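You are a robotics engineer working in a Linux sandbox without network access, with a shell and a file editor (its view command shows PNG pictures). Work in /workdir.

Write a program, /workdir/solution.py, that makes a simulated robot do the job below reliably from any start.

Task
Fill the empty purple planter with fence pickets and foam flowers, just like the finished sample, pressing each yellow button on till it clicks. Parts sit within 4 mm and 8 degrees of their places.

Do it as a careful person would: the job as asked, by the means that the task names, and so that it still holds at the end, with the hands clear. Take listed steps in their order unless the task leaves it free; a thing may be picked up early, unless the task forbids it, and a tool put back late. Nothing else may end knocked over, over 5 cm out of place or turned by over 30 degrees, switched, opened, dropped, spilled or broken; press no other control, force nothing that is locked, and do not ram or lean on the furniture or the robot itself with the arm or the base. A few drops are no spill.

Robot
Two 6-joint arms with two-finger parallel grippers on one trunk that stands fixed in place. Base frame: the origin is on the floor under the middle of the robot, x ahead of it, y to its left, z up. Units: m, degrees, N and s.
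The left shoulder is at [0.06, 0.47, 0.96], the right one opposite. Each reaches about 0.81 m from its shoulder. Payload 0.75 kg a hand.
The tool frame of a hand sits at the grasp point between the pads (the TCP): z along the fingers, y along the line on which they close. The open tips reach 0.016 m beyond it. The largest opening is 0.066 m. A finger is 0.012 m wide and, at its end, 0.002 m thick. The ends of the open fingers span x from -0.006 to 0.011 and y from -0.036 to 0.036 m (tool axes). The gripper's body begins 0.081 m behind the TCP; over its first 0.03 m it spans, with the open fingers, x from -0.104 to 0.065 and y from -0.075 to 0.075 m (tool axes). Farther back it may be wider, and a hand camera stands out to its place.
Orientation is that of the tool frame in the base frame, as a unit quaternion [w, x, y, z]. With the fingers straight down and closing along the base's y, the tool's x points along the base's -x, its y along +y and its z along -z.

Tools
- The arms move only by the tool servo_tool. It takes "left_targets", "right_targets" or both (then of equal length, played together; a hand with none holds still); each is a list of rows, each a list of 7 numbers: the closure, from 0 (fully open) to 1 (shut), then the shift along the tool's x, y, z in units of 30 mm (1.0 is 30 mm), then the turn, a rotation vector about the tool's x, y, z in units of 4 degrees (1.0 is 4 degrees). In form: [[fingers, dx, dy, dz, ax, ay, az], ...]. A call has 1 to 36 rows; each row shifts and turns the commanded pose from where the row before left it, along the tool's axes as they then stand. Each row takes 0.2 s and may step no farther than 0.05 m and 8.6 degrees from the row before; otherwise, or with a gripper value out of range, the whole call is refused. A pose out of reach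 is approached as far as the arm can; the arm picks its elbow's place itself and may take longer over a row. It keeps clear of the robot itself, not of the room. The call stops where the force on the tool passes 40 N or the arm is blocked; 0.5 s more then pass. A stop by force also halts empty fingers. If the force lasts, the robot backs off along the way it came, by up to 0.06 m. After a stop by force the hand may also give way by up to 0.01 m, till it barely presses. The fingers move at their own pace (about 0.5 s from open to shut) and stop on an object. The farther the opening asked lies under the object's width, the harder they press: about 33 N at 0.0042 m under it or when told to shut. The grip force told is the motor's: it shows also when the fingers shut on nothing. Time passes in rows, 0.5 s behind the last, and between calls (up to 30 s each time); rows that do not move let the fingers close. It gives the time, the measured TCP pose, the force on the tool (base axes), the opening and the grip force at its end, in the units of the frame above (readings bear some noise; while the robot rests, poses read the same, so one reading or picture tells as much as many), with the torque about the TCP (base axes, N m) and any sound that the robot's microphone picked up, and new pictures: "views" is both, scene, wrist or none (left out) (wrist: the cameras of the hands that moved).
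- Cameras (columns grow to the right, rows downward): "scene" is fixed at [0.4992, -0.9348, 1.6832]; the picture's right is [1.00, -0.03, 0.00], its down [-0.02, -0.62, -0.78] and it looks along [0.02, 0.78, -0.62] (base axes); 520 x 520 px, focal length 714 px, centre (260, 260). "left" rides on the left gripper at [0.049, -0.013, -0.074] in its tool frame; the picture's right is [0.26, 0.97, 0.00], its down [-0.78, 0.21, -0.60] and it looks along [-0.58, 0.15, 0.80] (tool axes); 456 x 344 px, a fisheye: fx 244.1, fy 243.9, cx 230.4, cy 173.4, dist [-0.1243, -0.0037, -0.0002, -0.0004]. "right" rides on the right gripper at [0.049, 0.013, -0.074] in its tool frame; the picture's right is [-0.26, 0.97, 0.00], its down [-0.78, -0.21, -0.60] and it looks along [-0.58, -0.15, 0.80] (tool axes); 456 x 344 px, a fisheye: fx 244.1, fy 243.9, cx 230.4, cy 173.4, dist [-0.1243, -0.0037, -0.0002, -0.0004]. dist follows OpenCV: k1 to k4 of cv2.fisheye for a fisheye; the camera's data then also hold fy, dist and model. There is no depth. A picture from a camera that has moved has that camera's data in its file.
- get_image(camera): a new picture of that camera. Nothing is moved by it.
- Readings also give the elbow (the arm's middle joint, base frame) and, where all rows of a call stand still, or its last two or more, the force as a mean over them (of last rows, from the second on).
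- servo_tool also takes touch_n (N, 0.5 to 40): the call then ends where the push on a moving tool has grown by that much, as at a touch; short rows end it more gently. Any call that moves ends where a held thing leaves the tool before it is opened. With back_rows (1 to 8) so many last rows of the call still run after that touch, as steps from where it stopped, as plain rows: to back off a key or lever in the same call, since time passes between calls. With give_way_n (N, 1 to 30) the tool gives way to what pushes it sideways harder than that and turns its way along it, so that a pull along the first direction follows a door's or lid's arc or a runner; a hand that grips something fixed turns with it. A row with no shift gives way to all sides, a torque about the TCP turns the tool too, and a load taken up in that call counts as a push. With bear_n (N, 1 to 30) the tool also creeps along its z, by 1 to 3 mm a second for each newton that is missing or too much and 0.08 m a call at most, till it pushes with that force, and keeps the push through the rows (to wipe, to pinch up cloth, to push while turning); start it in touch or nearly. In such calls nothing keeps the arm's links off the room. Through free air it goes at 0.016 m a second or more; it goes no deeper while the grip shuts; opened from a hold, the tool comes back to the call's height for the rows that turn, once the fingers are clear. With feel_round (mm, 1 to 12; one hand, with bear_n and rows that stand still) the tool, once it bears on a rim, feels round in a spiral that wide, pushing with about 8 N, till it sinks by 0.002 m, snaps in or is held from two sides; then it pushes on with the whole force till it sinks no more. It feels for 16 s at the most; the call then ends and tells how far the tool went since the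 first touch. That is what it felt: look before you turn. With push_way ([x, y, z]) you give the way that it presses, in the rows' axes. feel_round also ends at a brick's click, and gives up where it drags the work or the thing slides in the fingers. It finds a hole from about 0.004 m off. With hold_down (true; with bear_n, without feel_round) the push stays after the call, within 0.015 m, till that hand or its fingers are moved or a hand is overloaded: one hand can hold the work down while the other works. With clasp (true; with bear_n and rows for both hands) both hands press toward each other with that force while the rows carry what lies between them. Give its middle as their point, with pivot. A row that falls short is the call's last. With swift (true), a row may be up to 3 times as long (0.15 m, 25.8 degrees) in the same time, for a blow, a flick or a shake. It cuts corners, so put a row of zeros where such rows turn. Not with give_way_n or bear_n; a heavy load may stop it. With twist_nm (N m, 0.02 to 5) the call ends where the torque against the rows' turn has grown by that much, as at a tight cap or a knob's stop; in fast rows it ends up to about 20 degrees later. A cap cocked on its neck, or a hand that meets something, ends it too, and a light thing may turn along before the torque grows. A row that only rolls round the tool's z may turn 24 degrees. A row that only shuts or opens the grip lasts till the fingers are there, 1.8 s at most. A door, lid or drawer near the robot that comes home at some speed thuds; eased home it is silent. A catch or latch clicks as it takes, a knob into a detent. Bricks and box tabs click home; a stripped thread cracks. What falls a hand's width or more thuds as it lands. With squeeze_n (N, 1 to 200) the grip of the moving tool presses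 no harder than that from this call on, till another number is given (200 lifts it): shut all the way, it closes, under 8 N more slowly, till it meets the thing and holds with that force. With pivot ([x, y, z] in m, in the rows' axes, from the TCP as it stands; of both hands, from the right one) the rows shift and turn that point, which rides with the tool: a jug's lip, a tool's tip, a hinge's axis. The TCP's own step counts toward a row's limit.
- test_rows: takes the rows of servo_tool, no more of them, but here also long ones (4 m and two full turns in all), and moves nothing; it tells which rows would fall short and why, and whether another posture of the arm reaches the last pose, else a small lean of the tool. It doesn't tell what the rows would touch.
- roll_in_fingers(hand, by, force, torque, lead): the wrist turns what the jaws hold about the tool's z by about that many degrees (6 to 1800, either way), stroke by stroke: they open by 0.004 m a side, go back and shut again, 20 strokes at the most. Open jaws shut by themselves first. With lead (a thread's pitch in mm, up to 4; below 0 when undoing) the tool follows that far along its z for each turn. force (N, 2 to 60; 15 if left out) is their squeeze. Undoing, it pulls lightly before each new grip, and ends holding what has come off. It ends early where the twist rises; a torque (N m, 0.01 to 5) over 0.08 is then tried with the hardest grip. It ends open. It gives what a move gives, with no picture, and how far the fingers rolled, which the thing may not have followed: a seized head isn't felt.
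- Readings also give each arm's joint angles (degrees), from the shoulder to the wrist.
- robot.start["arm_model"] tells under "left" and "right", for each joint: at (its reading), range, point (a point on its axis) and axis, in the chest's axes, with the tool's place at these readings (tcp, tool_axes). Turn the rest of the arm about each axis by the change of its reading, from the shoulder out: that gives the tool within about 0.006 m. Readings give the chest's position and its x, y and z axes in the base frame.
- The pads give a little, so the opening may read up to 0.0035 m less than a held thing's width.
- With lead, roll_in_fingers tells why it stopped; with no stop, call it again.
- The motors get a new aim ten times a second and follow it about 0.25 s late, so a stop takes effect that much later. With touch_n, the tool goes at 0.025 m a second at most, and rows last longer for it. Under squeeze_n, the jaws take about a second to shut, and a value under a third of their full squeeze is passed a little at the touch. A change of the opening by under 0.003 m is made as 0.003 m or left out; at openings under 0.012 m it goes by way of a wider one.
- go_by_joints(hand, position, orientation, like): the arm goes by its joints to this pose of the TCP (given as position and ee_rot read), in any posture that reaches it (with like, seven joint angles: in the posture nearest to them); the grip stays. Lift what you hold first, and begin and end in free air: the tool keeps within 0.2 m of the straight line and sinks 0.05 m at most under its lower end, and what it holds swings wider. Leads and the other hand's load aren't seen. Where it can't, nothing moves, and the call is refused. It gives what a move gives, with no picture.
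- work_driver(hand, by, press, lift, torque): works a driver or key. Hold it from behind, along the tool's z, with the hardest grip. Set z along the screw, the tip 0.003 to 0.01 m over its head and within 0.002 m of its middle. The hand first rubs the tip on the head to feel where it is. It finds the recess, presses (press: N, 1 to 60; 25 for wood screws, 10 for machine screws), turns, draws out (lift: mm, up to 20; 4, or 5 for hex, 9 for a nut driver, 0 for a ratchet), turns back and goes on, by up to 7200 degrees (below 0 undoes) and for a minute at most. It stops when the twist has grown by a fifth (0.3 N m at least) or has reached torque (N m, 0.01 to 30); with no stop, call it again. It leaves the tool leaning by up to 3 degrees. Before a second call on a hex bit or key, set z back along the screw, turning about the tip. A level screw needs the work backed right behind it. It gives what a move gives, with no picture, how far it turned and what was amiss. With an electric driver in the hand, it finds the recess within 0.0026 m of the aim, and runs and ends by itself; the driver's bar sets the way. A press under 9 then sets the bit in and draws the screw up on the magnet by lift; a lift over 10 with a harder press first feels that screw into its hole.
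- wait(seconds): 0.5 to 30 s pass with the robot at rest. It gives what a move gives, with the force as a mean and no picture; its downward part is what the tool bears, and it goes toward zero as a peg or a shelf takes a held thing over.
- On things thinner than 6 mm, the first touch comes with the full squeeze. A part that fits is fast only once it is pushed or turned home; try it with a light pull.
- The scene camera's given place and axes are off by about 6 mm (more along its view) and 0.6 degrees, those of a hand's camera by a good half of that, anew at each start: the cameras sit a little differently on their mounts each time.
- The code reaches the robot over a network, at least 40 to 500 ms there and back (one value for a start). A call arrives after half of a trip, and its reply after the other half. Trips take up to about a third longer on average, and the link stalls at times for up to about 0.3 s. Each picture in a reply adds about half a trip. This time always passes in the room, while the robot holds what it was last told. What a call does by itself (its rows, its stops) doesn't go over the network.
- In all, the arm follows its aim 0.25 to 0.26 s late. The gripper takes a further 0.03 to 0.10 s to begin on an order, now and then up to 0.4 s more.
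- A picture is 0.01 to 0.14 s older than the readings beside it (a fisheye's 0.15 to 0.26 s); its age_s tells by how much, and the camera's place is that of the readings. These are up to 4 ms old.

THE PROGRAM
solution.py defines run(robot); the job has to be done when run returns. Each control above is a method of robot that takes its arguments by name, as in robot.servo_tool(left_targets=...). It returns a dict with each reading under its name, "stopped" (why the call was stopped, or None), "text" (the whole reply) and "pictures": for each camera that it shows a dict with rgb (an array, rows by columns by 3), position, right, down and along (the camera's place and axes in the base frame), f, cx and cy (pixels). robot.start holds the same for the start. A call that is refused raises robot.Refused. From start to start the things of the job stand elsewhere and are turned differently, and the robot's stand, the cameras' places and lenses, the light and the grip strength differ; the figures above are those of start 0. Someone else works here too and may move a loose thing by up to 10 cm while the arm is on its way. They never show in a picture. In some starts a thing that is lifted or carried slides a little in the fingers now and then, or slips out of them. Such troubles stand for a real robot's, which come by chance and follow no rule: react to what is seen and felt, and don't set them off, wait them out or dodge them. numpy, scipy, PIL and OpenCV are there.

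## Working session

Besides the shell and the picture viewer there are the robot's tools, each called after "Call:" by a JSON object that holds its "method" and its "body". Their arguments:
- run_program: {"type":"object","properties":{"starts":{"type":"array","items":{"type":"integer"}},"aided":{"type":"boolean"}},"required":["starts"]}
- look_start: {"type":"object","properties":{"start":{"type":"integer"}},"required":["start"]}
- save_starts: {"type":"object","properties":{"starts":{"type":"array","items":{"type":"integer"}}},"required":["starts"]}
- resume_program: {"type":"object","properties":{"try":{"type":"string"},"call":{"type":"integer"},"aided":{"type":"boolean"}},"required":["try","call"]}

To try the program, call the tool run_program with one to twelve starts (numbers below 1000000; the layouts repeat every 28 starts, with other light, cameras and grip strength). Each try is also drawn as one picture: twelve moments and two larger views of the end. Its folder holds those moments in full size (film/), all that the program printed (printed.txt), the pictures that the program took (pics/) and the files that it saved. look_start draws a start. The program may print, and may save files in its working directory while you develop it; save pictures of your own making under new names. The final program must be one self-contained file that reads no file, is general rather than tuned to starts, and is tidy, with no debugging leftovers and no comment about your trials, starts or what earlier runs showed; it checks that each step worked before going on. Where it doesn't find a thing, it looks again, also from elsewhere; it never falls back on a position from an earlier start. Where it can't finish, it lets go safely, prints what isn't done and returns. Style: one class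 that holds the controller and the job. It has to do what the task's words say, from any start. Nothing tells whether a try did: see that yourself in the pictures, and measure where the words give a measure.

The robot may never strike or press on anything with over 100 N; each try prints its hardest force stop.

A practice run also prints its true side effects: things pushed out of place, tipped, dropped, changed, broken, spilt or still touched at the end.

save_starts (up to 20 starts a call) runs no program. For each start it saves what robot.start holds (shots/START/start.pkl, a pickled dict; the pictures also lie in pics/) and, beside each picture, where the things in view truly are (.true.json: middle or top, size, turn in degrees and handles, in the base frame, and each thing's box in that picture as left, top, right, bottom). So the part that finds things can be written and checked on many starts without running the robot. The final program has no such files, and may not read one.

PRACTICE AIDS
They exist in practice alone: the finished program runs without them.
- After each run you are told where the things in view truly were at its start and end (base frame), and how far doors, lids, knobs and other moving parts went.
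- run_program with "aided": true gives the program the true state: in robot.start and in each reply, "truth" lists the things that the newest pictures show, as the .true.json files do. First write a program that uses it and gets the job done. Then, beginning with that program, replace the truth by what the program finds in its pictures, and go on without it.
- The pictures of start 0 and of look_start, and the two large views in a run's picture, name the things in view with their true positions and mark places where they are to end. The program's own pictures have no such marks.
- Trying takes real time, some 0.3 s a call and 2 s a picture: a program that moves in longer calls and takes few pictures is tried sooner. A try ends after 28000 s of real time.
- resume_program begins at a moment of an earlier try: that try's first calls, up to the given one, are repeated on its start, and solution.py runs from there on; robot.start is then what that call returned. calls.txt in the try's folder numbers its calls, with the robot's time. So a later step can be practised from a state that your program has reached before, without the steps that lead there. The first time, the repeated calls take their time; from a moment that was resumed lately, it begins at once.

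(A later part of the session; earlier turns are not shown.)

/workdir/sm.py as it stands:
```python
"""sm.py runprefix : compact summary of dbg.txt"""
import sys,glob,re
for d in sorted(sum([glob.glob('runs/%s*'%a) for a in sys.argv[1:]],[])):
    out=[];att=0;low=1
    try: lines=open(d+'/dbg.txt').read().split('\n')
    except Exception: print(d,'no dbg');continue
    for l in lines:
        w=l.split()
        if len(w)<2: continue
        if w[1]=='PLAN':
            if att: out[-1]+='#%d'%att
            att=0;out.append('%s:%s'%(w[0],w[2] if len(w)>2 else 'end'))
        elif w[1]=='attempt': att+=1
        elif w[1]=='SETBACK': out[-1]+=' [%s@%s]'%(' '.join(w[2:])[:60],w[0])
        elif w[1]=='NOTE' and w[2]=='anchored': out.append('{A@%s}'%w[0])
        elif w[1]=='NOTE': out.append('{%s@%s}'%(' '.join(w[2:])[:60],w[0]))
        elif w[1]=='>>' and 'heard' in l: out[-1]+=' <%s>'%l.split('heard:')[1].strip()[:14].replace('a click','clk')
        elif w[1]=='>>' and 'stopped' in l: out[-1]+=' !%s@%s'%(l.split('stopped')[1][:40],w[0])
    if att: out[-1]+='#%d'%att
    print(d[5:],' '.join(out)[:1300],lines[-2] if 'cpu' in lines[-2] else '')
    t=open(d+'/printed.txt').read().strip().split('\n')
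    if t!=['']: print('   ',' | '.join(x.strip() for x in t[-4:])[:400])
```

Call:
{"method": "run_program", "body": {"starts": [218,238,222,241,242,243,244,245,246,247,248,249], "aided": true}}

```text
start 218: the program ran to its end; ended at 1389 s after 802 calls; force stops 0; side effects: fb stem on the floor; fb stem on the floor; picture: runs/035_start218/film.png
truly, at the start (base frame, m): doll planter middle [0.457, 0.086, 0.778], turned -73.0 degrees; short fence picket middle [0.457, -0.146, 0.816], turned -91.0 degrees; tall fence picket middle [0.456, -0.191, 0.828], turned -91.0 degrees; tall fence picket middle [0.459, -0.056, 0.828], turned -91.0 degrees; short fence picket middle [0.459, -0.101, 0.816], turned -91.0 degrees; medium flower stem middle [0.419, -0.122, 0.81], turned -91.0 degrees; foam blossom middle [0.346, 0.106, 0.764], turned 109.0 degrees; tall flower stem middle [0.418, -0.177, 0.823], turned -91.0 degrees; foam blossom middle [0.259, 0.056, 0.764], turned 121.0 degrees; short flower stem middle [0.42, -0.067, 0.799], turned -91.0 degrees; foam blossom middle [0.304, 0.215, 0.764], turned 143.0 degrees; flower button middle [0.321, 0.045, 0.766], turned 120.0 degrees; flower button middle [0.287, -0.051, 0.766], turned -122.0 degrees; flower button middle [0.511, -0.063, 0.766], turned -164.0 degrees; stick holder middle [0.441, -0.123, 0.771], turned -91.0 degrees; sample planter middle [0.363, 0.409, 0.829], turned -81.0 degrees
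truly, at the end (base frame, m): doll planter middle [0.457, 0.086, 0.778], turned -73.0 degrees; short fence picket middle [0.377, 0.0, 0.836], turned -47.0 degrees; tall fence picket middle [0.487, 0.072, 0.835], turned -73.0 degrees; tall fence picket middle [0.473, 0.115, 0.834], turned -73.0 degrees; short fence picket middle [0.499, 0.029, 0.822], turned -72.0 degrees; foam blossom middle [0.348, 0.111, 0.764], turned 122.0 degrees; tall flower stem middle [0.244, -0.031, 0.764], turned 92.0 degrees; foam blossom middle [0.258, 0.057, 0.764], turned 121.0 degrees; short flower stem middle [0.071, 0.29, 0.007], turned -32.0 degrees; foam blossom middle [0.304, 0.215, 0.764], turned 143.0 degrees; flower button middle [0.401, 0.113, 0.766], turned -41.0 degrees; flower button middle [0.287, -0.051, 0.766], turned -122.0 degrees; flower button middle [0.511, -0.063, 0.766], turned -164.0 degrees; sample planter middle [0.363, 0.409, 0.829], turned -81.0 degrees; foam strip middle [0.583, 0.52, 0.761], turned -95.0 degrees; foam strip middle [0.579, 0.465, 0.761], turned -91.0 degrees
truly, parts that move: glue gun trigger slides from 0 (shut) to 10 (open) mm: -0 at the start, -0 to -0 on the way, -0 at the end; punch lever turns from 0 (shut) to 20 (open) degrees: -0 at the start, -0 to -0 on the way, -0 at the end; punch ram slides from 0 (shut) to 22 (open) mm: 22 at the start, 22 to 22 on the way, 22 at the end; punch catch drawer slides from 0 (shut) to 62 (open) mm: 0 at the start, 0 to 0 on the way, 0 at the end; glue gun switch slides from 0 (shut) to 9 (open) mm: 0 at the start, 0 to 0 on the way, 0 at the end
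Not done: the short picket at -67 mm along the planter.
Not done: the medium stem at -55 mm along the planter.
Not done: the pink blossom at -55 mm along the planter.
Not done: the button at -55 mm along the planter.
Not done: the tall stem at +0 mm along the planter.
Not done: the orange blossom at +0 mm along the planter.
Not done: the button at +0 mm along the planter.
Not done: the short stem at +55 mm along the planter.
Not done: the red blossom at +55 mm along the planter.
Not done: the button at +55 mm along the planter.

start 238: the program ran to its end; ended at 1170 s after 953 calls; force stops 0; side effects: none; picture: runs/035_start238/film.png
truly, at the start (base frame, m): doll planter middle [0.517, 0.178, 0.778], turned -82.0 degrees; short fence picket middle [0.53, -0.121, 0.816], turned -90.0 degrees; tall fence picket middle [0.529, -0.166, 0.828], turned -90.0 degrees; tall fence picket middle [0.529, -0.031, 0.828], turned -90.0 degrees; short fence picket middle [0.53, -0.076, 0.816], turned -90.0 degrees; medium flower stem middle [0.491, -0.098, 0.81], turned -90.0 degrees; foam blossom middle [0.352, 0.149, 0.764], turned 134.0 degrees; tall flower stem middle [0.491, -0.153, 0.823], turned -90.0 degrees; foam blossom middle [0.338, 0.271, 0.764], turned 80.0 degrees; short flower stem middle [0.491, -0.043, 0.799], turned -90.0 degrees; foam blossom middle [0.418, 0.236, 0.764], turned -83.0 degrees; flower button middle [0.346, -0.081, 0.766], turned 40.0 degrees; flower button middle [0.427, -0.126, 0.766], turned -152.0 degrees; flower button middle [0.427, 0.083, 0.766], turned 86.0 degrees; stick holder middle [0.513, -0.098, 0.771], turned -90.0 degrees; glue dish middle [0.62, 0.155, 0.771], turned -90.0 degrees
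truly, at the end (base frame, m): doll planter middle [0.517, 0.178, 0.778], turned -82.0 degrees; short fence picket middle [0.531, 0.248, 0.822], turned -82.0 degrees; tall fence picket middle [0.535, 0.203, 0.834], turned -82.0 degrees; tall fence picket middle [0.544, 0.159, 0.834], turned -82.0 degrees; short fence picket middle [0.55, 0.114, 0.822], turned -82.0 degrees; medium flower stem middle [0.497, 0.231, 0.819], turned -86.0 degrees; foam blossom middle [0.498, 0.231, 0.856], turned -142.0 degrees; tall flower stem middle [0.505, 0.176, 0.832], turned -51.0 degrees; foam blossom middle [0.505, 0.176, 0.881], turned 98.0 degrees; short flower stem middle [0.512, 0.122, 0.808], turned -66.0 degrees; foam blossom middle [0.511, 0.122, 0.834], turned -16.0 degrees; flower button middle [0.512, 0.122, 0.844], turned 123.0 degrees; flower button middle [0.505, 0.176, 0.891], turned -76.0 degrees; flower button middle [0.497, 0.231, 0.866], turned -145.0 degrees; sample planter middle [0.437, 0.436, 0.829], turned -71.0 degrees; foam strip middle [0.629, 0.515, 0.761], turned -91.0 degrees
truly, parts that move: punch lever turns from 0 (shut) to 20 (open) degrees: -0 at the start, -0 to -0 on the way, -0 at the end; glue gun trigger slides from 0 (shut) to 10 (open) mm: -0 at the start, -0 to -0 on the way, -0 at the end; punch ram slides from 0 (shut) to 22 (open) mm: 22 at the start, 22 to 22 on the way, 22 at the end; glue gun switch slides from 0 (shut) to 9 (open) mm: 0 at the start, 0 to 0 on the way, 0 at the end; punch catch drawer slides from 0 (shut) to 62 (open) mm: 0 at the start, 0 to 0 on the way, 0 at the end; right desk drawer slides from 0 (shut) to 320 (open) mm: 0 at the start, 0 to 0 on the way, 0 at the end

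start 222: the program ran to its end; ended at 922 s after 711 calls; force stops 0; side effects: none; picture: runs/035_start222/film.png
truly, at the start (base frame, m): doll planter middle [0.482, 0.004, 0.778], turned -91.0 degrees; short fence picket middle [0.486, -0.253, 0.816], turned -90.0 degrees; tall fence picket middle [0.485, -0.298, 0.828], turned -90.0 degrees; tall fence picket middle [0.485, -0.163, 0.828], turned -90.0 degrees; short fence picket middle [0.486, -0.208, 0.816], turned -90.0 degrees; medium flower stem middle [0.447, -0.231, 0.81], turned -90.0 degrees; foam blossom middle [0.397, -0.082, 0.764], turned -179.0 degrees; tall flower stem middle [0.447, -0.286, 0.823], turned -90.0 degrees; foam blossom middle [0.379, 0.067, 0.764], turned -36.0 degrees; short flower stem middle [0.447, -0.176, 0.799], turned -90.0 degrees; foam blossom middle [0.286, 0.027, 0.764], turned 2.0 degrees; flower button middle [0.364, -0.025, 0.766], turned 113.0 degrees; flower button middle [0.438, 0.139, 0.766], turned 6.0 degrees; flower button middle [0.309, -0.07, 0.766], turned 81.0 degrees; sample planter middle [0.436, 0.318, 0.829], turned -68.0 degrees; punch lever middle [0.617, 0.135, 0.847], turned to -0.0 degrees (shut 0.0, open 20.0)
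truly, at the end (base frame, m): doll planter middle [0.481, 0.006, 0.778], turned -90.0 degrees; short fence picket middle [0.503, -0.062, 0.822], turned -90.0 degrees; tall fence picket middle [0.507, -0.018, 0.834], turned -90.0 degrees; tall fence picket middle [0.505, 0.028, 0.834], turned -91.0 degrees; short fence picket middle [0.505, 0.073, 0.822], turned -90.0 degrees; medium flower stem middle [0.469, 0.06, 0.819], turned -31.0 degrees; foam blossom middle [0.47, 0.06, 0.856], turned -150.0 degrees; tall flower stem middle [0.469, 0.006, 0.832], turned -106.0 degrees; foam blossom middle [0.468, 0.006, 0.881], turned -90.0 degrees; short flower stem middle [0.469, -0.049, 0.808], turned -89.0 degrees; foam blossom middle [0.468, -0.049, 0.834], turned -90.0 degrees; flower button middle [0.469, 0.06, 0.866], turned 155.0 degrees; flower button middle [0.469, 0.006, 0.891], turned -39.0 degrees; flower button middle [0.469, -0.049, 0.844], turned 38.0 degrees; sample planter middle [0.436, 0.318, 0.829], turned -68.0 degrees; foam strip middle [0.583, 0.42, 0.761], turned -95.0 degrees
truly, parts that move: punch lever turns from 0 (shut) to 20 (open) degrees: -0 at the start, -0 to -0 on the way, -0 at the end; glue gun trigger slides from 0 (shut) to 10 (open) mm: -0 at the start, -0 to -0 on the way, -0 at the end; punch ram slides from 0 (shut) to 22 (open) mm: 22 at the start, 22 to 22 on the way, 22 at the end; punch catch drawer slides from 0 (shut) to 62 (open) mm: 0 at the start, 0 to 0 on the way, 0 at the end; glue gun switch slides from 0 (shut) to 9 (open) mm: 0 at the start, 0 to 0 on the way, 0 at the end

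start 241: the program ran to its end; ended at 1019 s after 691 calls; force stops 0; side effects: none; picture: runs/035_start241/film.png
truly, at the start (base frame, m): doll planter middle [0.481, 0.077, 0.778], turned 112.0 degrees; short fence picket middle [0.515, -0.192, 0.816], turned -89.0 degrees; tall fence picket middle [0.514, -0.237, 0.828], turned -89.0 degrees; tall fence picket middle [0.513, -0.102, 0.828], turned -89.0 degrees; short fence picket middle [0.514, -0.147, 0.816], turned -89.0 degrees; medium flower stem middle [0.475, -0.17, 0.81], turned -89.0 degrees; foam blossom middle [0.374, 0.094, 0.764], turned 88.0 degrees; tall flower stem middle [0.476, -0.225, 0.823], turned -89.0 degrees; foam blossom middle [0.342, 0.024, 0.764], turned 76.0 degrees; short flower stem middle [0.475, -0.115, 0.799], turned -89.0 degrees; foam blossom middle [0.339, 0.159, 0.764], turned 56.0 degrees; flower button middle [0.614, -0.255, 0.766], turned 127.0 degrees; flower button middle [0.32, -0.154, 0.766], turned -21.0 degrees; flower button middle [0.328, -0.233, 0.766], turned 31.0 degrees; sample planter middle [0.412, 0.349, 0.829], turned -117.0 degrees; glue dish middle [0.62, 0.055, 0.771], turned -90.0 degrees
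truly, at the end (base frame, m): doll planter middle [0.481, 0.077, 0.778], turned 112.0 degrees; short fence picket middle [0.432, 0.13, 0.822], turned -68.0 degrees; tall fence picket middle [0.466, 0.047, 0.834], turned -68.0 degrees; tall fence picket middle [0.451, 0.089, 0.834], turned -68.0 degrees; short fence picket middle [0.485, 0.006, 0.822], turned -67.0 degrees; medium flower stem middle [0.513, 0.031, 0.819], turned -23.0 degrees; foam blossom middle [0.512, 0.032, 0.856], turned 52.0 degrees; tall flower stem middle [0.493, 0.082, 0.832], turned -23.0 degrees; foam blossom middle [0.493, 0.081, 0.881], turned 112.0 degrees; foam blossom middle [0.471, 0.134, 0.834], turned 108.0 degrees; flower button middle [0.513, 0.031, 0.866], turned 126.0 degrees; flower button middle [0.471, 0.133, 0.844], turned 25.0 degrees; flower button middle [0.493, 0.082, 0.891], turned -50.0 degrees; sample planter middle [0.412, 0.349, 0.829], turned -117.0 degrees
truly, parts that move: glue gun trigger slides from 0 (shut) to 10 (open) mm: -0 at the start, -0 to -0 on the way, -0 at the end; punch lever turns from 0 (shut) to 20 (open) degrees: -0 at the start, -0 to -0 on the way, -0 at the end; punch ram slides from 0 (shut) to 22 (open) mm: 22 at the start, 22 to 22 on the way, 22 at the end; punch catch drawer slides from 0 (shut) to 62 (open) mm: 0 at the start, 0 to 0 on the way, 0 at the end; right desk drawer slides from 0 (shut) to 320 (open) mm: 0 at the start, 0 to 0 on the way, 0 at the end; glue gun switch slides from 0 (shut) to 9 (open) mm: 0 at the start, 0 to 0 on the way, 0 at the end

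start 242: the program ran to its end; ended at 805 s after 615 calls; force stops 0; side effects: none; picture: runs/035_start242/film.png
truly, at the start (base frame, m): doll planter middle [0.374, 0.153, 0.778], turned -178.0 degrees; short fence picket middle [0.482, -0.055, 0.816], turned -79.0 degrees; tall fence picket middle [0.489, -0.099, 0.828], turned -79.0 degrees; tall fence picket middle [0.464, 0.033, 0.828], turned -79.0 degrees; short fence picket middle [0.473, -0.011, 0.816], turned -79.0 degrees; medium flower stem middle [0.439, -0.04, 0.81], turned -79.0 degrees; foam blossom middle [0.333, -0.013, 0.764], turned 15.0 degrees; tall flower stem middle [0.45, -0.094, 0.823], turned -79.0 degrees; foam blossom middle [0.34, 0.246, 0.764], turned -109.0 degrees; short flower stem middle [0.429, 0.014, 0.799], turned -79.0 degrees; foam blossom middle [0.35, 0.339, 0.764], turned -77.0 degrees; flower button middle [0.273, 0.275, 0.766], turned 51.0 degrees; flower button middle [0.343, 0.08, 0.766], turned 157.0 degrees; flower button middle [0.271, 0.051, 0.766], turned -61.0 degrees; punch lever middle [0.617, 0.335, 0.847], turned to -0.0 degrees (shut 0.0, open 20.0); punch ram middle [0.59, 0.335, 0.794], slid to 0.022 (shut 0.0, open 0.022)
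truly, at the end (base frame, m): doll planter middle [0.374, 0.153, 0.778], turned -178.0 degrees; short fence picket middle [0.443, 0.131, 0.822], turned 3.0 degrees; tall fence picket middle [0.352, 0.127, 0.834], turned 2.0 degrees; tall fence picket middle [0.398, 0.131, 0.834], turned -179.0 degrees; short fence picket middle [0.308, 0.127, 0.822], turned 2.0 degrees; medium flower stem middle [0.429, 0.167, 0.819], turned -106.0 degrees; foam blossom middle [0.428, 0.167, 0.856], turned -178.0 degrees; tall flower stem middle [0.373, 0.165, 0.832], turned -146.0 degrees; foam blossom middle [0.373, 0.165, 0.881], turned -58.0 degrees; foam blossom middle [0.319, 0.163, 0.834], turned -118.0 degrees; flower button middle [0.319, 0.163, 0.844], turned -39.0 degrees; flower button middle [0.373, 0.165, 0.891], turned 37.0 degrees; flower button middle [0.429, 0.167, 0.866], turned -164.0 degrees; sample planter middle [0.408, 0.495, 0.829], turned -72.0 degrees; foam strip middle [0.575, 0.51, 0.761], turned -87.0 degrees; foam strip middle [0.579, 0.565, 0.761], turned -91.0 degrees
truly, parts that move: punch lever turns from 0 (shut) to 20 (open) degrees: -0 at the start, -0 to -0 on the way, -0 at the end; punch ram slides from 0 (shut) to 22 (open) mm: 22 at the start, 22 to 22 on the way, 22 at the end; glue gun trigger slides from 0 (shut) to 10 (open) mm: -0 at the start, -0 to -0 on the way, -0 at the end; right desk drawer slides from 0 (shut) to 320 (open) mm: 0 at the start, 0 to 0 on the way, 0 at the end; punch catch drawer slides from 0 (shut) to 62 (open) mm: 0 at the start, 0 to 0 on the way, 0 at the end; glue gun switch slides from 0 (shut) to 9 (open) mm: 0 at the start, 0 to 0 on the way, 0 at the end

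start 243: the program ran to its end; ended at 792 s after 605 calls; force stops 0; side effects: none; picture: runs/035_start243/film.png
truly, at the start (base frame, m): doll planter middle [0.471, -0.027, 0.778], turned -96.0 degrees; short fence picket middle [0.443, -0.266, 0.816], turned -93.0 degrees; tall fence picket middle [0.44, -0.311, 0.828], turned -93.0 degrees; tall fence picket middle [0.447, -0.176, 0.828], turned -93.0 degrees; short fence picket middle [0.446, -0.221, 0.816], turned -93.0 degrees; medium flower stem middle [0.406, -0.241, 0.81], turned -93.0 degrees; foam blossom middle [0.266, 0.045, 0.764], turned -155.0 degrees; tall flower stem middle [0.403, -0.296, 0.823], turned -93.0 degrees; foam blossom middle [0.335, -0.012, 0.764], turned -10.0 degrees; short flower stem middle [0.409, -0.186, 0.799], turned -93.0 degrees; foam blossom middle [0.353, 0.096, 0.764], turned -133.0 degrees; flower button middle [0.443, 0.171, 0.766], turned 61.0 degrees; flower button middle [0.325, -0.176, 0.766], turned -106.0 degrees; flower button middle [0.285, -0.149, 0.766], turned 65.0 degrees; sample planter middle [0.34, 0.285, 0.829], turned -83.0 degrees; stick holder middle [0.428, -0.242, 0.771], turned -93.0 degrees
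truly, at the end (base frame, m): doll planter middle [0.471, -0.027, 0.778], turned -96.0 degrees; short fence picket middle [0.502, 0.037, 0.822], turned -96.0 degrees; tall fence picket middle [0.492, -0.052, 0.834], turned -96.0 degrees; tall fence picket middle [0.497, -0.007, 0.834], turned -98.0 degrees; short fence picket middle [0.487, -0.096, 0.822], turned -95.0 degrees; medium flower stem middle [0.465, 0.03, 0.819], turned -22.0 degrees; foam blossom middle [0.464, 0.03, 0.856], turned -37.0 degrees; tall flower stem middle [0.459, -0.026, 0.832], turned -51.0 degrees; foam blossom middle [0.458, -0.026, 0.881], turned -97.0 degrees; short flower stem middle [0.453, -0.08, 0.808], turned -128.0 degrees; foam blossom middle [0.453, -0.08, 0.834], turned 143.0 degrees; flower button middle [0.465, 0.03, 0.866], turned -55.0 degrees; flower button middle [0.453, -0.08, 0.844], turned -144.0 degrees; flower button middle [0.459, -0.026, 0.891], turned -7.0 degrees; sample planter middle [0.34, 0.285, 0.829], turned -83.0 degrees; stick holder middle [0.427, -0.242, 0.771], turned -93.0 degrees
truly, parts that move: glue gun trigger slides from 0 (shut) to 10 (open) mm: -0 at the start, -0 to -0 on the way, -0 at the end; punch lever turns from 0 (shut) to 20 (open) degrees: -0 at the start, -0 to -0 on the way, -0 at the end; punch ram slides from 0 (shut) to 22 (open) mm: 22 at the start, 22 to 22 on the way, 22 at the end; punch catch drawer slides from 0 (shut) to 62 (open) mm: 0 at the start, 0 to 0 on the way, 0 at the end

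start 244: the program ran to its end; ended at 1094 s after 907 calls; force stops 0; side effects: none; picture: runs/035_start244/film.png
truly, at the start (base frame, m): doll planter middle [0.467, 0.081, 0.778], turned 88.0 degrees; short fence picket middle [0.483, -0.154, 0.816], turned -89.0 degrees; tall fence picket middle [0.483, -0.199, 0.828], turned -89.0 degrees; tall fence picket middle [0.481, -0.064, 0.828], turned -89.0 degrees; short fence picket middle [0.482, -0.109, 0.816], turned -89.0 degrees; medium flower stem middle [0.444, -0.132, 0.81], turned -89.0 degrees; foam blossom middle [0.339, -0.137, 0.764], turned -60.0 degrees; tall flower stem middle [0.445, -0.187, 0.823], turned -89.0 degrees; foam blossom middle [0.357, 0.278, 0.764], turned -154.0 degrees; short flower stem middle [0.443, -0.077, 0.799], turned -89.0 degrees; foam blossom middle [0.346, 0.165, 0.764], turned -108.0 degrees; flower button middle [0.303, -0.023, 0.766], turned 79.0 degrees; flower button middle [0.362, -0.06, 0.766], turned -39.0 degrees; flower button middle [0.273, 0.154, 0.766], turned 28.0 degrees; stick holder middle [0.466, -0.131, 0.771], turned -89.0 degrees; glue dish middle [0.57, 0.105, 0.771], turned -90.0 degrees
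truly, at the end (base frame, m): doll planter middle [0.467, 0.081, 0.778], turned 88.0 degrees; short fence picket middle [0.441, 0.014, 0.822], turned -92.0 degrees; tall fence picket middle [0.442, 0.06, 0.834], turned -92.0 degrees; tall fence picket middle [0.444, 0.104, 0.834], turned -91.0 degrees; short fence picket middle [0.445, 0.15, 0.822], turned -92.0 degrees; medium flower stem middle [0.478, 0.026, 0.819], turned -65.0 degrees; foam blossom middle [0.478, 0.027, 0.856], turned 28.0 degrees; tall flower stem middle [0.479, 0.081, 0.832], turned -16.0 degrees; foam blossom middle [0.478, 0.081, 0.881], turned 148.0 degrees; foam blossom middle [0.48, 0.136, 0.834], turned -32.0 degrees; flower button middle [0.481, 0.136, 0.844], turned 130.0 degrees; flower button middle [0.478, 0.026, 0.866], turned -6.0 degrees; flower button middle [0.479, 0.081, 0.891], turned 123.0 degrees; sample planter middle [0.424, 0.415, 0.829], turned -90.0 degrees; foam strip middle [0.583, 0.52, 0.761], turned -95.0 degrees; foam strip middle [0.579, 0.465, 0.761], turned -91.0 degrees
truly, parts that move: glue gun trigger slides from 0 (shut) to 10 (open) mm: -0 at the start, -0 to -0 on the way, -0 at the end; punch lever turns from 0 (shut) to 20 (open) degrees: -0 at the start, -0 to -0 on the way, -0 at the end; punch ram slides from 0 (shut) to 22 (open) mm: 22 at the start, 22 to 22 on the way, 22 at the end; punch catch drawer slides from 0 (shut) to 62 (open) mm: 0 at the start, 0 to 0 on the way, 0 at the end

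start 245: the program ran to its end; ended at 1343 s after 866 calls; force stops 0; side effects: none; picture: runs/035_start245/film.png
truly, at the start (base frame, m): doll planter middle [0.433, 0.089, 0.778], turned -87.0 degrees; short fence picket middle [0.466, -0.148, 0.816], turned -96.0 degrees; tall fence picket middle [0.46, -0.192, 0.828], turned -96.0 degrees; tall fence picket middle [0.474, -0.058, 0.828], turned -96.0 degrees; short fence picket middle [0.47, -0.103, 0.816], turned -96.0 degrees; medium flower stem middle [0.429, -0.121, 0.81], turned -96.0 degrees; foam blossom middle [0.293, -0.054, 0.764], turned 168.0 degrees; tall flower stem middle [0.424, -0.176, 0.823], turned -96.0 degrees; foam blossom middle [0.318, 0.331, 0.764], turned -165.0 degrees; short flower stem middle [0.435, -0.067, 0.799], turned -96.0 degrees; foam blossom middle [0.297, 0.242, 0.764], turned 45.0 degrees; flower button middle [0.361, -0.051, 0.766], turned 18.0 degrees; flower button middle [0.347, 0.161, 0.766], turned 148.0 degrees; flower button middle [0.346, -0.106, 0.766], turned 35.0 degrees; sample planter middle [0.457, 0.316, 0.829], turned -95.0 degrees; punch lever middle [0.617, 0.235, 0.847], turned to -0.0 degrees (shut 0.0, open 20.0)
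truly, at the end (base frame, m): doll planter middle [0.433, 0.089, 0.778], turned -87.0 degrees; short fence picket middle [0.453, 0.158, 0.822], turned -86.0 degrees; tall fence picket middle [0.46, 0.068, 0.834], turned -87.0 degrees; tall fence picket middle [0.456, 0.113, 0.834], turned -86.0 degrees; short fence picket middle [0.461, 0.023, 0.822], turned -87.0 degrees; medium flower stem middle [0.418, 0.144, 0.819], turned -137.0 degrees; foam blossom middle [0.417, 0.144, 0.856], turned 148.0 degrees; tall flower stem middle [0.421, 0.088, 0.832], turned -25.0 degrees; foam blossom middle [0.421, 0.088, 0.881], turned -86.0 degrees; short flower stem middle [0.424, 0.034, 0.808], turned -106.0 degrees; foam blossom middle [0.424, 0.034, 0.834], turned -90.0 degrees; flower button middle [0.418, 0.144, 0.866], turned 30.0 degrees; flower button middle [0.424, 0.034, 0.844], turned 121.0 degrees; flower button middle [0.421, 0.088, 0.891], turned 54.0 degrees; sample planter middle [0.457, 0.316, 0.829], turned -95.0 degrees; foam strip middle [0.583, 0.52, 0.761], turned -95.0 degrees
truly, parts that move: punch lever turns from 0 (shut) to 20 (open) degrees: -0 at the start, -0 to -0 on the way, -0 at the end; glue gun trigger slides from 0 (shut) to 10 (open) mm: -0 at the start, -0 to -0 on the way, -0 at the end; punch ram slides from 0 (shut) to 22 (open) mm: 22 at the start, 22 to 22 on the way, 22 at the end; punch catch drawer slides from 0 (shut) to 62 (open) mm: 0 at the start, 0 to 0 on the way, 0 at the end; right desk drawer slides from 0 (shut) to 320 (open) mm: 0 at the start, 0 to 0 on the way, 0 at the end

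start 246: the program ran to its end; ended at 1125 s after 774 calls; force stops 0; side effects: none; picture: runs/035_start246/film.png
truly, at the start (base frame, m): doll planter middle [0.457, 0.086, 0.778], turned -73.0 degrees; short fence picket middle [0.457, -0.145, 0.816], turned -91.0 degrees; tall fence picket middle [0.456, -0.19, 0.828], turned -91.0 degrees; tall fence picket middle [0.459, -0.055, 0.828], turned -91.0 degrees; short fence picket middle [0.459, -0.1, 0.816], turned -91.0 degrees; medium flower stem middle [0.419, -0.122, 0.81], turned -91.0 degrees; foam blossom middle [0.346, 0.106, 0.764], turned 109.0 degrees; tall flower stem middle [0.418, -0.177, 0.823], turned -91.0 degrees; foam blossom middle [0.259, 0.056, 0.764], turned 121.0 degrees; short flower stem middle [0.42, -0.067, 0.799], turned -91.0 degrees; foam blossom middle [0.304, 0.216, 0.764], turned 143.0 degrees; flower button middle [0.321, 0.045, 0.766], turned 120.0 degrees; flower button middle [0.287, -0.051, 0.766], turned -122.0 degrees; flower button middle [0.511, -0.062, 0.766], turned -164.0 degrees; punch lever middle [0.617, 0.235, 0.847], turned to -0.0 degrees (shut 0.0, open 20.0); punch ram middle [0.59, 0.235, 0.794], slid to 0.022 (shut 0.0, open 0.022)
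truly, at the end (base frame, m): doll planter middle [0.457, 0.086, 0.778], turned -73.0 degrees; short fence picket middle [0.459, 0.158, 0.822], turned -73.0 degrees; tall fence picket middle [0.487, 0.072, 0.834], turned -73.0 degrees; tall fence picket middle [0.473, 0.114, 0.834], turned -73.0 degrees; short fence picket middle [0.499, 0.029, 0.822], turned -73.0 degrees; medium flower stem middle [0.429, 0.135, 0.819], turned -31.0 degrees; foam blossom middle [0.429, 0.134, 0.856], turned -133.0 degrees; tall flower stem middle [0.445, 0.082, 0.832], turned -15.0 degrees; foam blossom middle [0.445, 0.083, 0.881], turned -73.0 degrees; short flower stem middle [0.461, 0.03, 0.808], turned -50.0 degrees; foam blossom middle [0.46, 0.03, 0.834], turned -72.0 degrees; flower button middle [0.429, 0.135, 0.866], turned 134.0 degrees; flower button middle [0.445, 0.082, 0.891], turned -153.0 degrees; flower button middle [0.461, 0.03, 0.844], turned -95.0 degrees; sample planter middle [0.363, 0.409, 0.829], turned -81.0 degrees; foam strip middle [0.579, 0.465, 0.761], turned -91.0 degrees
truly, parts that move: punch lever turns from 0 (shut) to 20 (open) degrees: -0 at the start, -0 to -0 on the way, -0 at the end; punch ram slides from 0 (shut) to 22 (open) mm: 22 at the start, 22 to 22 on the way, 22 at the end; glue gun trigger slides from 0 (shut) to 10 (open) mm: -0 at the start, -0 to -0 on the way, -0 at the end; punch catch drawer slides from 0 (shut) to 62 (open) mm: 0 at the start, 0 to 0 on the way, 0 at the end; right desk drawer slides from 0 (shut) to 320 (open) mm: 0 at the start, 0 to 0 on the way, 0 at the end

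start 247: the program ran to its end; ended at 841 s after 628 calls; force stops 0; side effects: none; picture: runs/035_start247/film.png
truly, at the start (base frame, m): doll planter middle [0.467, 0.147, 0.778], turned -78.0 degrees; short fence picket middle [0.374, -0.116, 0.816], turned -104.0 degrees; tall fence picket middle [0.362, -0.16, 0.828], turned -104.0 degrees; tall fence picket middle [0.394, -0.029, 0.828], turned -104.0 degrees; short fence picket middle [0.384, -0.073, 0.816], turned -104.0 degrees; medium flower stem middle [0.341, -0.085, 0.81], turned -104.0 degrees; foam blossom middle [0.243, 0.103, 0.764], turned 117.0 degrees; tall flower stem middle [0.328, -0.139, 0.823], turned -104.0 degrees; foam blossom middle [0.318, 0.3, 0.764], turned -50.0 degrees; short flower stem middle [0.354, -0.032, 0.799], turned -104.0 degrees; foam blossom middle [0.313, 0.186, 0.764], turned 110.0 degrees; flower button middle [0.328, 0.095, 0.766], turned 119.0 degrees; flower button middle [0.341, 0.051, 0.766], turned -138.0 degrees; flower button middle [0.447, -0.222, 0.766], turned 87.0 degrees; stick holder middle [0.362, -0.091, 0.771], turned -104.0 degrees; sample planter middle [0.431, 0.391, 0.829], turned -91.0 degrees
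truly, at the end (base frame, m): doll planter middle [0.467, 0.147, 0.778], turned -78.0 degrees; short fence picket middle [0.503, 0.086, 0.822], turned 102.0 degrees; tall fence picket middle [0.485, 0.174, 0.834], turned -78.0 degrees; tall fence picket middle [0.496, 0.13, 0.834], turned -78.0 degrees; short fence picket middle [0.476, 0.218, 0.822], turned -78.0 degrees; medium flower stem middle [0.443, 0.198, 0.819], turned -78.0 degrees; foam blossom middle [0.444, 0.198, 0.856], turned -78.0 degrees; tall flower stem middle [0.455, 0.144, 0.832], turned 10.0 degrees; foam blossom middle [0.455, 0.144, 0.881], turned -17.0 degrees; foam blossom middle [0.467, 0.09, 0.834], turned 103.0 degrees; flower button middle [0.455, 0.144, 0.891], turned 141.0 degrees; flower button middle [0.443, 0.198, 0.866], turned -114.0 degrees; flower button middle [0.466, 0.09, 0.844], turned -168.0 degrees; sample planter middle [0.431, 0.391, 0.829], turned -91.0 degrees; foam strip middle [0.583, 0.52, 0.761], turned -95.0 degrees; foam strip middle [0.579, 0.465, 0.761], turned -91.0 degrees
truly, parts that move: glue gun trigger slides from 0 (shut) to 10 (open) mm: -0 at the start, -0 to -0 on the way, -0 at the end; punch lever turns from 0 (shut) to 20 (open) degrees: -0 at the start, -0 to -0 on the way, -0 at the end; punch ram slides from 0 (shut) to 22 (open) mm: 22 at the start, 22 to 22 on the way, 22 at the end; punch catch drawer slides from 0 (shut) to 62 (open) mm: 0 at the start, 0 to 0 on the way, 0 at the end; glue gun switch slides from 0 (shut) to 9 (open) mm: 0 at the start, 0 to 0 on the way, 0 at the end; right desk drawer slides from 0 (shut) to 320 (open) mm: 0 at the start, 0 to 0 on the way, 0 at the end

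start 248: the program ran to its end; ended at 1013 s after 744 calls; force stops 0; side effects: none; picture: runs/035_start248/film.png
truly, at the start (base frame, m): doll planter middle [0.478, 0.124, 0.778], turned -94.0 degrees; short fence picket middle [0.47, -0.136, 0.816], turned -94.0 degrees; tall fence picket middle [0.467, -0.181, 0.828], turned -94.0 degrees; tall fence picket middle [0.476, -0.046, 0.828], turned -94.0 degrees; short fence picket middle [0.473, -0.091, 0.816], turned -94.0 degrees; medium flower stem middle [0.433, -0.111, 0.81], turned -94.0 degrees; foam blossom middle [0.358, -0.102, 0.764], turned -54.0 degrees; tall flower stem middle [0.43, -0.166, 0.823], turned -94.0 degrees; foam blossom middle [0.338, 0.107, 0.764], turned 1.0 degrees; short flower stem middle [0.437, -0.056, 0.799], turned -94.0 degrees; foam blossom middle [0.282, 0.236, 0.764], turned 20.0 degrees; flower button middle [0.373, 0.187, 0.766], turned 77.0 degrees; flower button middle [0.273, 0.053, 0.766], turned 140.0 degrees; flower button middle [0.398, 0.089, 0.766], turned 18.0 degrees; stick holder middle [0.455, -0.112, 0.771], turned -94.0 degrees; sample planter middle [0.375, 0.388, 0.829], turned -63.0 degrees
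truly, at the end (base frame, m): doll planter middle [0.479, 0.125, 0.778], turned -93.0 degrees; short fence picket middle [0.507, 0.191, 0.822], turned -93.0 degrees; tall fence picket middle [0.499, 0.102, 0.834], turned -93.0 degrees; tall fence picket middle [0.502, 0.147, 0.834], turned -93.0 degrees; short fence picket middle [0.5, 0.057, 0.822], turned -93.0 degrees; medium flower stem middle [0.47, 0.181, 0.819], turned -108.0 degrees; foam blossom middle [0.471, 0.181, 0.856], turned 27.0 degrees; tall flower stem middle [0.467, 0.126, 0.832], turned -2.0 degrees; foam blossom middle [0.466, 0.126, 0.881], turned 27.0 degrees; foam blossom middle [0.463, 0.072, 0.834], turned 148.0 degrees; flower button middle [0.47, 0.181, 0.866], turned 97.0 degrees; flower button middle [0.467, 0.126, 0.891], turned 101.0 degrees; flower button middle [0.464, 0.071, 0.844], turned 39.0 degrees; sample planter middle [0.375, 0.388, 0.829], turned -63.0 degrees; foam strip middle [0.583, 0.52, 0.761], turned -95.0 degrees; foam strip middle [0.579, 0.465, 0.761], turned -91.0 degrees
truly, parts that move: glue gun trigger slides from 0 (shut) to 10 (open) mm: -0 at the start, -0 to -0 on the way, -0 at the end; punch lever turns from 0 (shut) to 20 (open) degrees: -0 at the start, -0 to -0 on the way, -0 at the end; punch ram slides from 0 (shut) to 22 (open) mm: 22 at the start, 22 to 22 on the way, 22 at the end; punch catch drawer slides from 0 (shut) to 62 (open) mm: 0 at the start, 0 to 0 on the way, 0 at the end; right desk drawer slides from 0 (shut) to 320 (open) mm: 0 at the start, 0 to 0 on the way, 0 at the end

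start 249: the program ran to its end; ended at 1433 s after 1020 calls; force stops 0; side effects: none; picture: runs/035_start249/film.png
truly, at the start (base frame, m): doll planter middle [0.48, 0.113, 0.778], turned -88.0 degrees; short fence picket middle [0.419, -0.121, 0.816], turned -84.0 degrees; tall fence picket middle [0.423, -0.166, 0.828], turned -84.0 degrees; tall fence picket middle [0.41, -0.031, 0.828], turned -84.0 degrees; short fence picket middle [0.415, -0.076, 0.816], turned -84.0 degrees; medium flower stem middle [0.378, -0.102, 0.81], turned -84.0 degrees; foam blossom middle [0.37, 0.112, 0.764], turned -2.0 degrees; tall flower stem middle [0.384, -0.157, 0.823], turned -84.0 degrees; foam blossom middle [0.395, 0.204, 0.764], turned 72.0 degrees; short flower stem middle [0.373, -0.048, 0.799], turned -84.0 degrees; foam blossom middle [0.319, 0.299, 0.764], turned 58.0 degrees; flower button middle [0.309, -0.138, 0.766], turned 115.0 degrees; flower button middle [0.265, -0.083, 0.766], turned -33.0 degrees; stick holder middle [0.4, -0.1, 0.771], turned -84.0 degrees; glue gun trigger middle [0.594, -0.063, 0.775], slid to -0.0 (shut 0.0, open 0.01); hot glue gun middle [0.597, -0.067, 0.775], turned -90.0 degrees
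truly, at the end (base frame, m): doll planter middle [0.48, 0.113, 0.778], turned -88.0 degrees; short fence picket middle [0.509, 0.047, 0.822], turned -88.0 degrees; tall fence picket middle [0.502, 0.136, 0.834], turned -88.0 degrees; tall fence picket middle [0.505, 0.091, 0.834], turned -88.0 degrees; short fence picket middle [0.503, 0.182, 0.822], turned -88.0 degrees; medium flower stem middle [0.466, 0.167, 0.819], turned -102.0 degrees; foam blossom middle [0.465, 0.167, 0.856], turned -143.0 degrees; tall flower stem middle [0.468, 0.113, 0.832], turned -13.0 degrees; foam blossom middle [0.467, 0.113, 0.881], turned 33.0 degrees; short flower stem middle [0.472, 0.059, 0.809], turned -43.0 degrees; foam blossom middle [0.472, 0.06, 0.834], turned -149.0 degrees; flower button middle [0.465, 0.167, 0.866], turned -49.0 degrees; flower button middle [0.468, 0.113, 0.891], turned 97.0 degrees; flower button middle [0.473, 0.061, 0.844], turned 46.0 degrees; sample planter middle [0.442, 0.342, 0.829], turned -88.0 degrees; foam strip middle [0.583, 0.52, 0.761], turned -95.0 degrees
truly, parts that move: glue gun trigger slides from 0 (shut) to 10 (open) mm: -0 at the start, -0 to -0 on the way, -0 at the end; punch lever turns from 0 (shut) to 20 (open) degrees: -0 at the start, -0 to -0 on the way, -0 at the end; punch ram slides from 0 (shut) to 22 (open) mm: 22 at the start, 22 to 22 on the way, 22 at the end; punch catch drawer slides from 0 (shut) to 62 (open) mm: 0 at the start, 0 to 0 on the way, 0 at the end; right desk drawer slides from 0 (shut) to 320 (open) mm: 0 at the start, 0 to 0 on the way, 0 at the end; glue gun switch slides from 0 (shut) to 9 (open) mm: 0 at the start, 0 to 0 on the way, 0 at the end
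```

```bash
cd /workdir && python3 sm.py 035 | grep -v "Not done" | sed 's/=[0-9]*//g; s/ <snap>//g' | cut -c1-260 | head -70
```

```text
035_start218 66:tpi-22:L42/20#1 146:spi+67:R31/20#5 253:tpi+22:R10/20>h-67#2 305:tpi+22:R48/20 {rack not tracked@328} <thud, thud, th>#3 384:spi-67:R0/20>h-67 {rack not tracked@390} [the holder can't be seen@412] 412:spi-67:R10/20>h-67 {rack not tracked@420} [
035_start222 70:tpi-22:R42/20#1 133:spi-67:R0/20>h-67#1 176:spi-67:R48/20>p+22#1 228:spi-67:L56/20#1 302:tpi+22:R25/20#1 362:spi+67:R0/20>h-67#1 405:spi+67:R42/20#1 451:mst-55:R31/4#2 511:pbl-55:L25/42#1 566:bbu-55:L10/17#1 612:sst+55:R10/4#1 671:rbl+55:R10/42
035_start238 65:tpi+22:L42/20#1 139:spi+67:R25/20>h-67#1 188:sst+55:L31/4#1 246:spi+67:L48/20#2 315:tpi-22:R25/20>h-67#1 375:tpi-22:L48/20#1 442:rbl+55:L10/42#1 487:tst+0:R18/4>h-55#1 538:tst+0:L25/4#1 597:spi-67:R25/20>h-67#1 650:spi-67:L56/20#6 773:mst-55:L3
035_start241 74:mst-55:R36/4#2 156:sst+55:L42/4#1 226:rbl+55:L0/42#1 276:bbu+55:L31/17#1 334:tst+0:R42/8#1 408:pbl-55:L25/42#1 465:tpi+22:R42/20#1 530:spi-67:R25/20#1 583:tpi-22:R31/20#2 653:spi+67:R56/20#1 708:obl+0:L18/42#1 763:bbu+0:R42/17#1 821:bbu-55:R36/
035_start242 66:tpi-22:L18/20#1 131:mst-55:L25/4#1 189:sst+55:L10/4#1 234:spi+67:R31/20#1 296:rbl+55:L0/42#1 350:tst+0:L42/8#1 408:tpi+22:R36/20#2 484:spi-67:R56/20#1 536:bbu+55:L0/17#1 586:pbl-55:L10/42#1 630:bbu-55:L0/17#1 677:obl+0:L18/42#1 727:bbu+0:L36/17
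035_start243 67:tpi-22:R36/20#1 138:sst+55:R0/4#1 184:spi+67:R10/20#1 231:tpi+22:R18/20#1 277:spi-67:R0/20>h-67#1 322:spi-67:R56/20#1 372:rbl+55:R18/42#1 420:bbu+55:R0/17#1 473:mst-55:R25/4#1 518:pbl-55:L31/42#1 574:tst+0:R18/4#1 627:obl+0:R18/42#1 670:bbu-55:
035_start244 68:mst-55:R31/4#1 128:sst+55:L31/4#1 193:spi+67:R48/20>p-67#5 324:spi+67:L18/20#2 393:rbl+55:L0/42#1 441:tst+0:R48/8#1 499:tpi+22:R31/20>p-67#3 569:tpi+22:L18/20#1 637:spi-67:R48/20#3 720:pbl-55:L31/42#2 789:tpi-22:R48/20#3 893:bbu+55:L0/17#1 950:
035_start245 74:tpi-22:L42/20#1 165:spi+67:R25/20#2 239:tpi+22:R18/20>h-67#1 289:tpi+22:R48/20#1 338:spi-67:R10/20>h-67#1 390:spi-67:L48/20#1 472:mst-55:L36/4#1 540:pbl-55:L0/42#1 601:bbu-55:L10/17#1 657:sst+55:R18/4#1 726:rbl+55:L0/42#1 792:tst+0:R48/8#2 877:
035_start246 73:tpi-22:L42/20#1 150:spi+67:R31/20#2 232:tpi+22:R10/20>h-67#1 285:tpi+22:L42/20 [the fingers don't get to the tall picket@315] 315:tpi+22:R42/20#1 386:spi-67:R0/20>h-67#1 444:spi-67:L48/20#1 520:mst-55:L36/4#2 594:pbl-55:L0/42#1 648:sst+55:L25/4
035_start247 69:spi+67:R56/20#3 165:tpi+22:L18/20#1 223:spi-67:L25/20#1 272:tpi-22:R0/20>h-67#1 321:tpi-22:L31/20#1 380:sst+55:L10/4#1 438:mst-55:L18/4#1 493:rbl+55:L10/42#1 535:tst+0:L42/8#1 593:pbl-55:L42/42#1 646:bbu-55:L0/17#1 691:obl+0:L0/42#1 731:bbu+0:L
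035_start248 69:tpi-22:L36/20#1 142:spi+67:R18/20>h-67#1 195:spi+67:L42/20#1 252:tpi+22:R18/20>h-67#1 308:tpi+22:L48/20#1 377:spi-67:R10/20>h-67#1 431:spi-67:L48/20#2 526:mst-55:L36/4#1 579:sst+55:L25/4#1 625:pbl-55:L25/42#1 675:bbu-55:L0/17#1 715:rbl+55:L25/4
035_start249 70:tpi+22:L25/20 [the fingers don't get to the tall picket@112] 112:tpi+22:L31/20#2 193:spi-67:R0/20>h-67#1 248:spi-67:L25/20#1 312:tpi-22:R10/20>h-67#5 413:tpi-22:L31/20#1 474:spi+67:R0/20>h-67#1 523:spi+67:L48/20#1 583:mst-55:L31/4#1 634:pbl-55:
```

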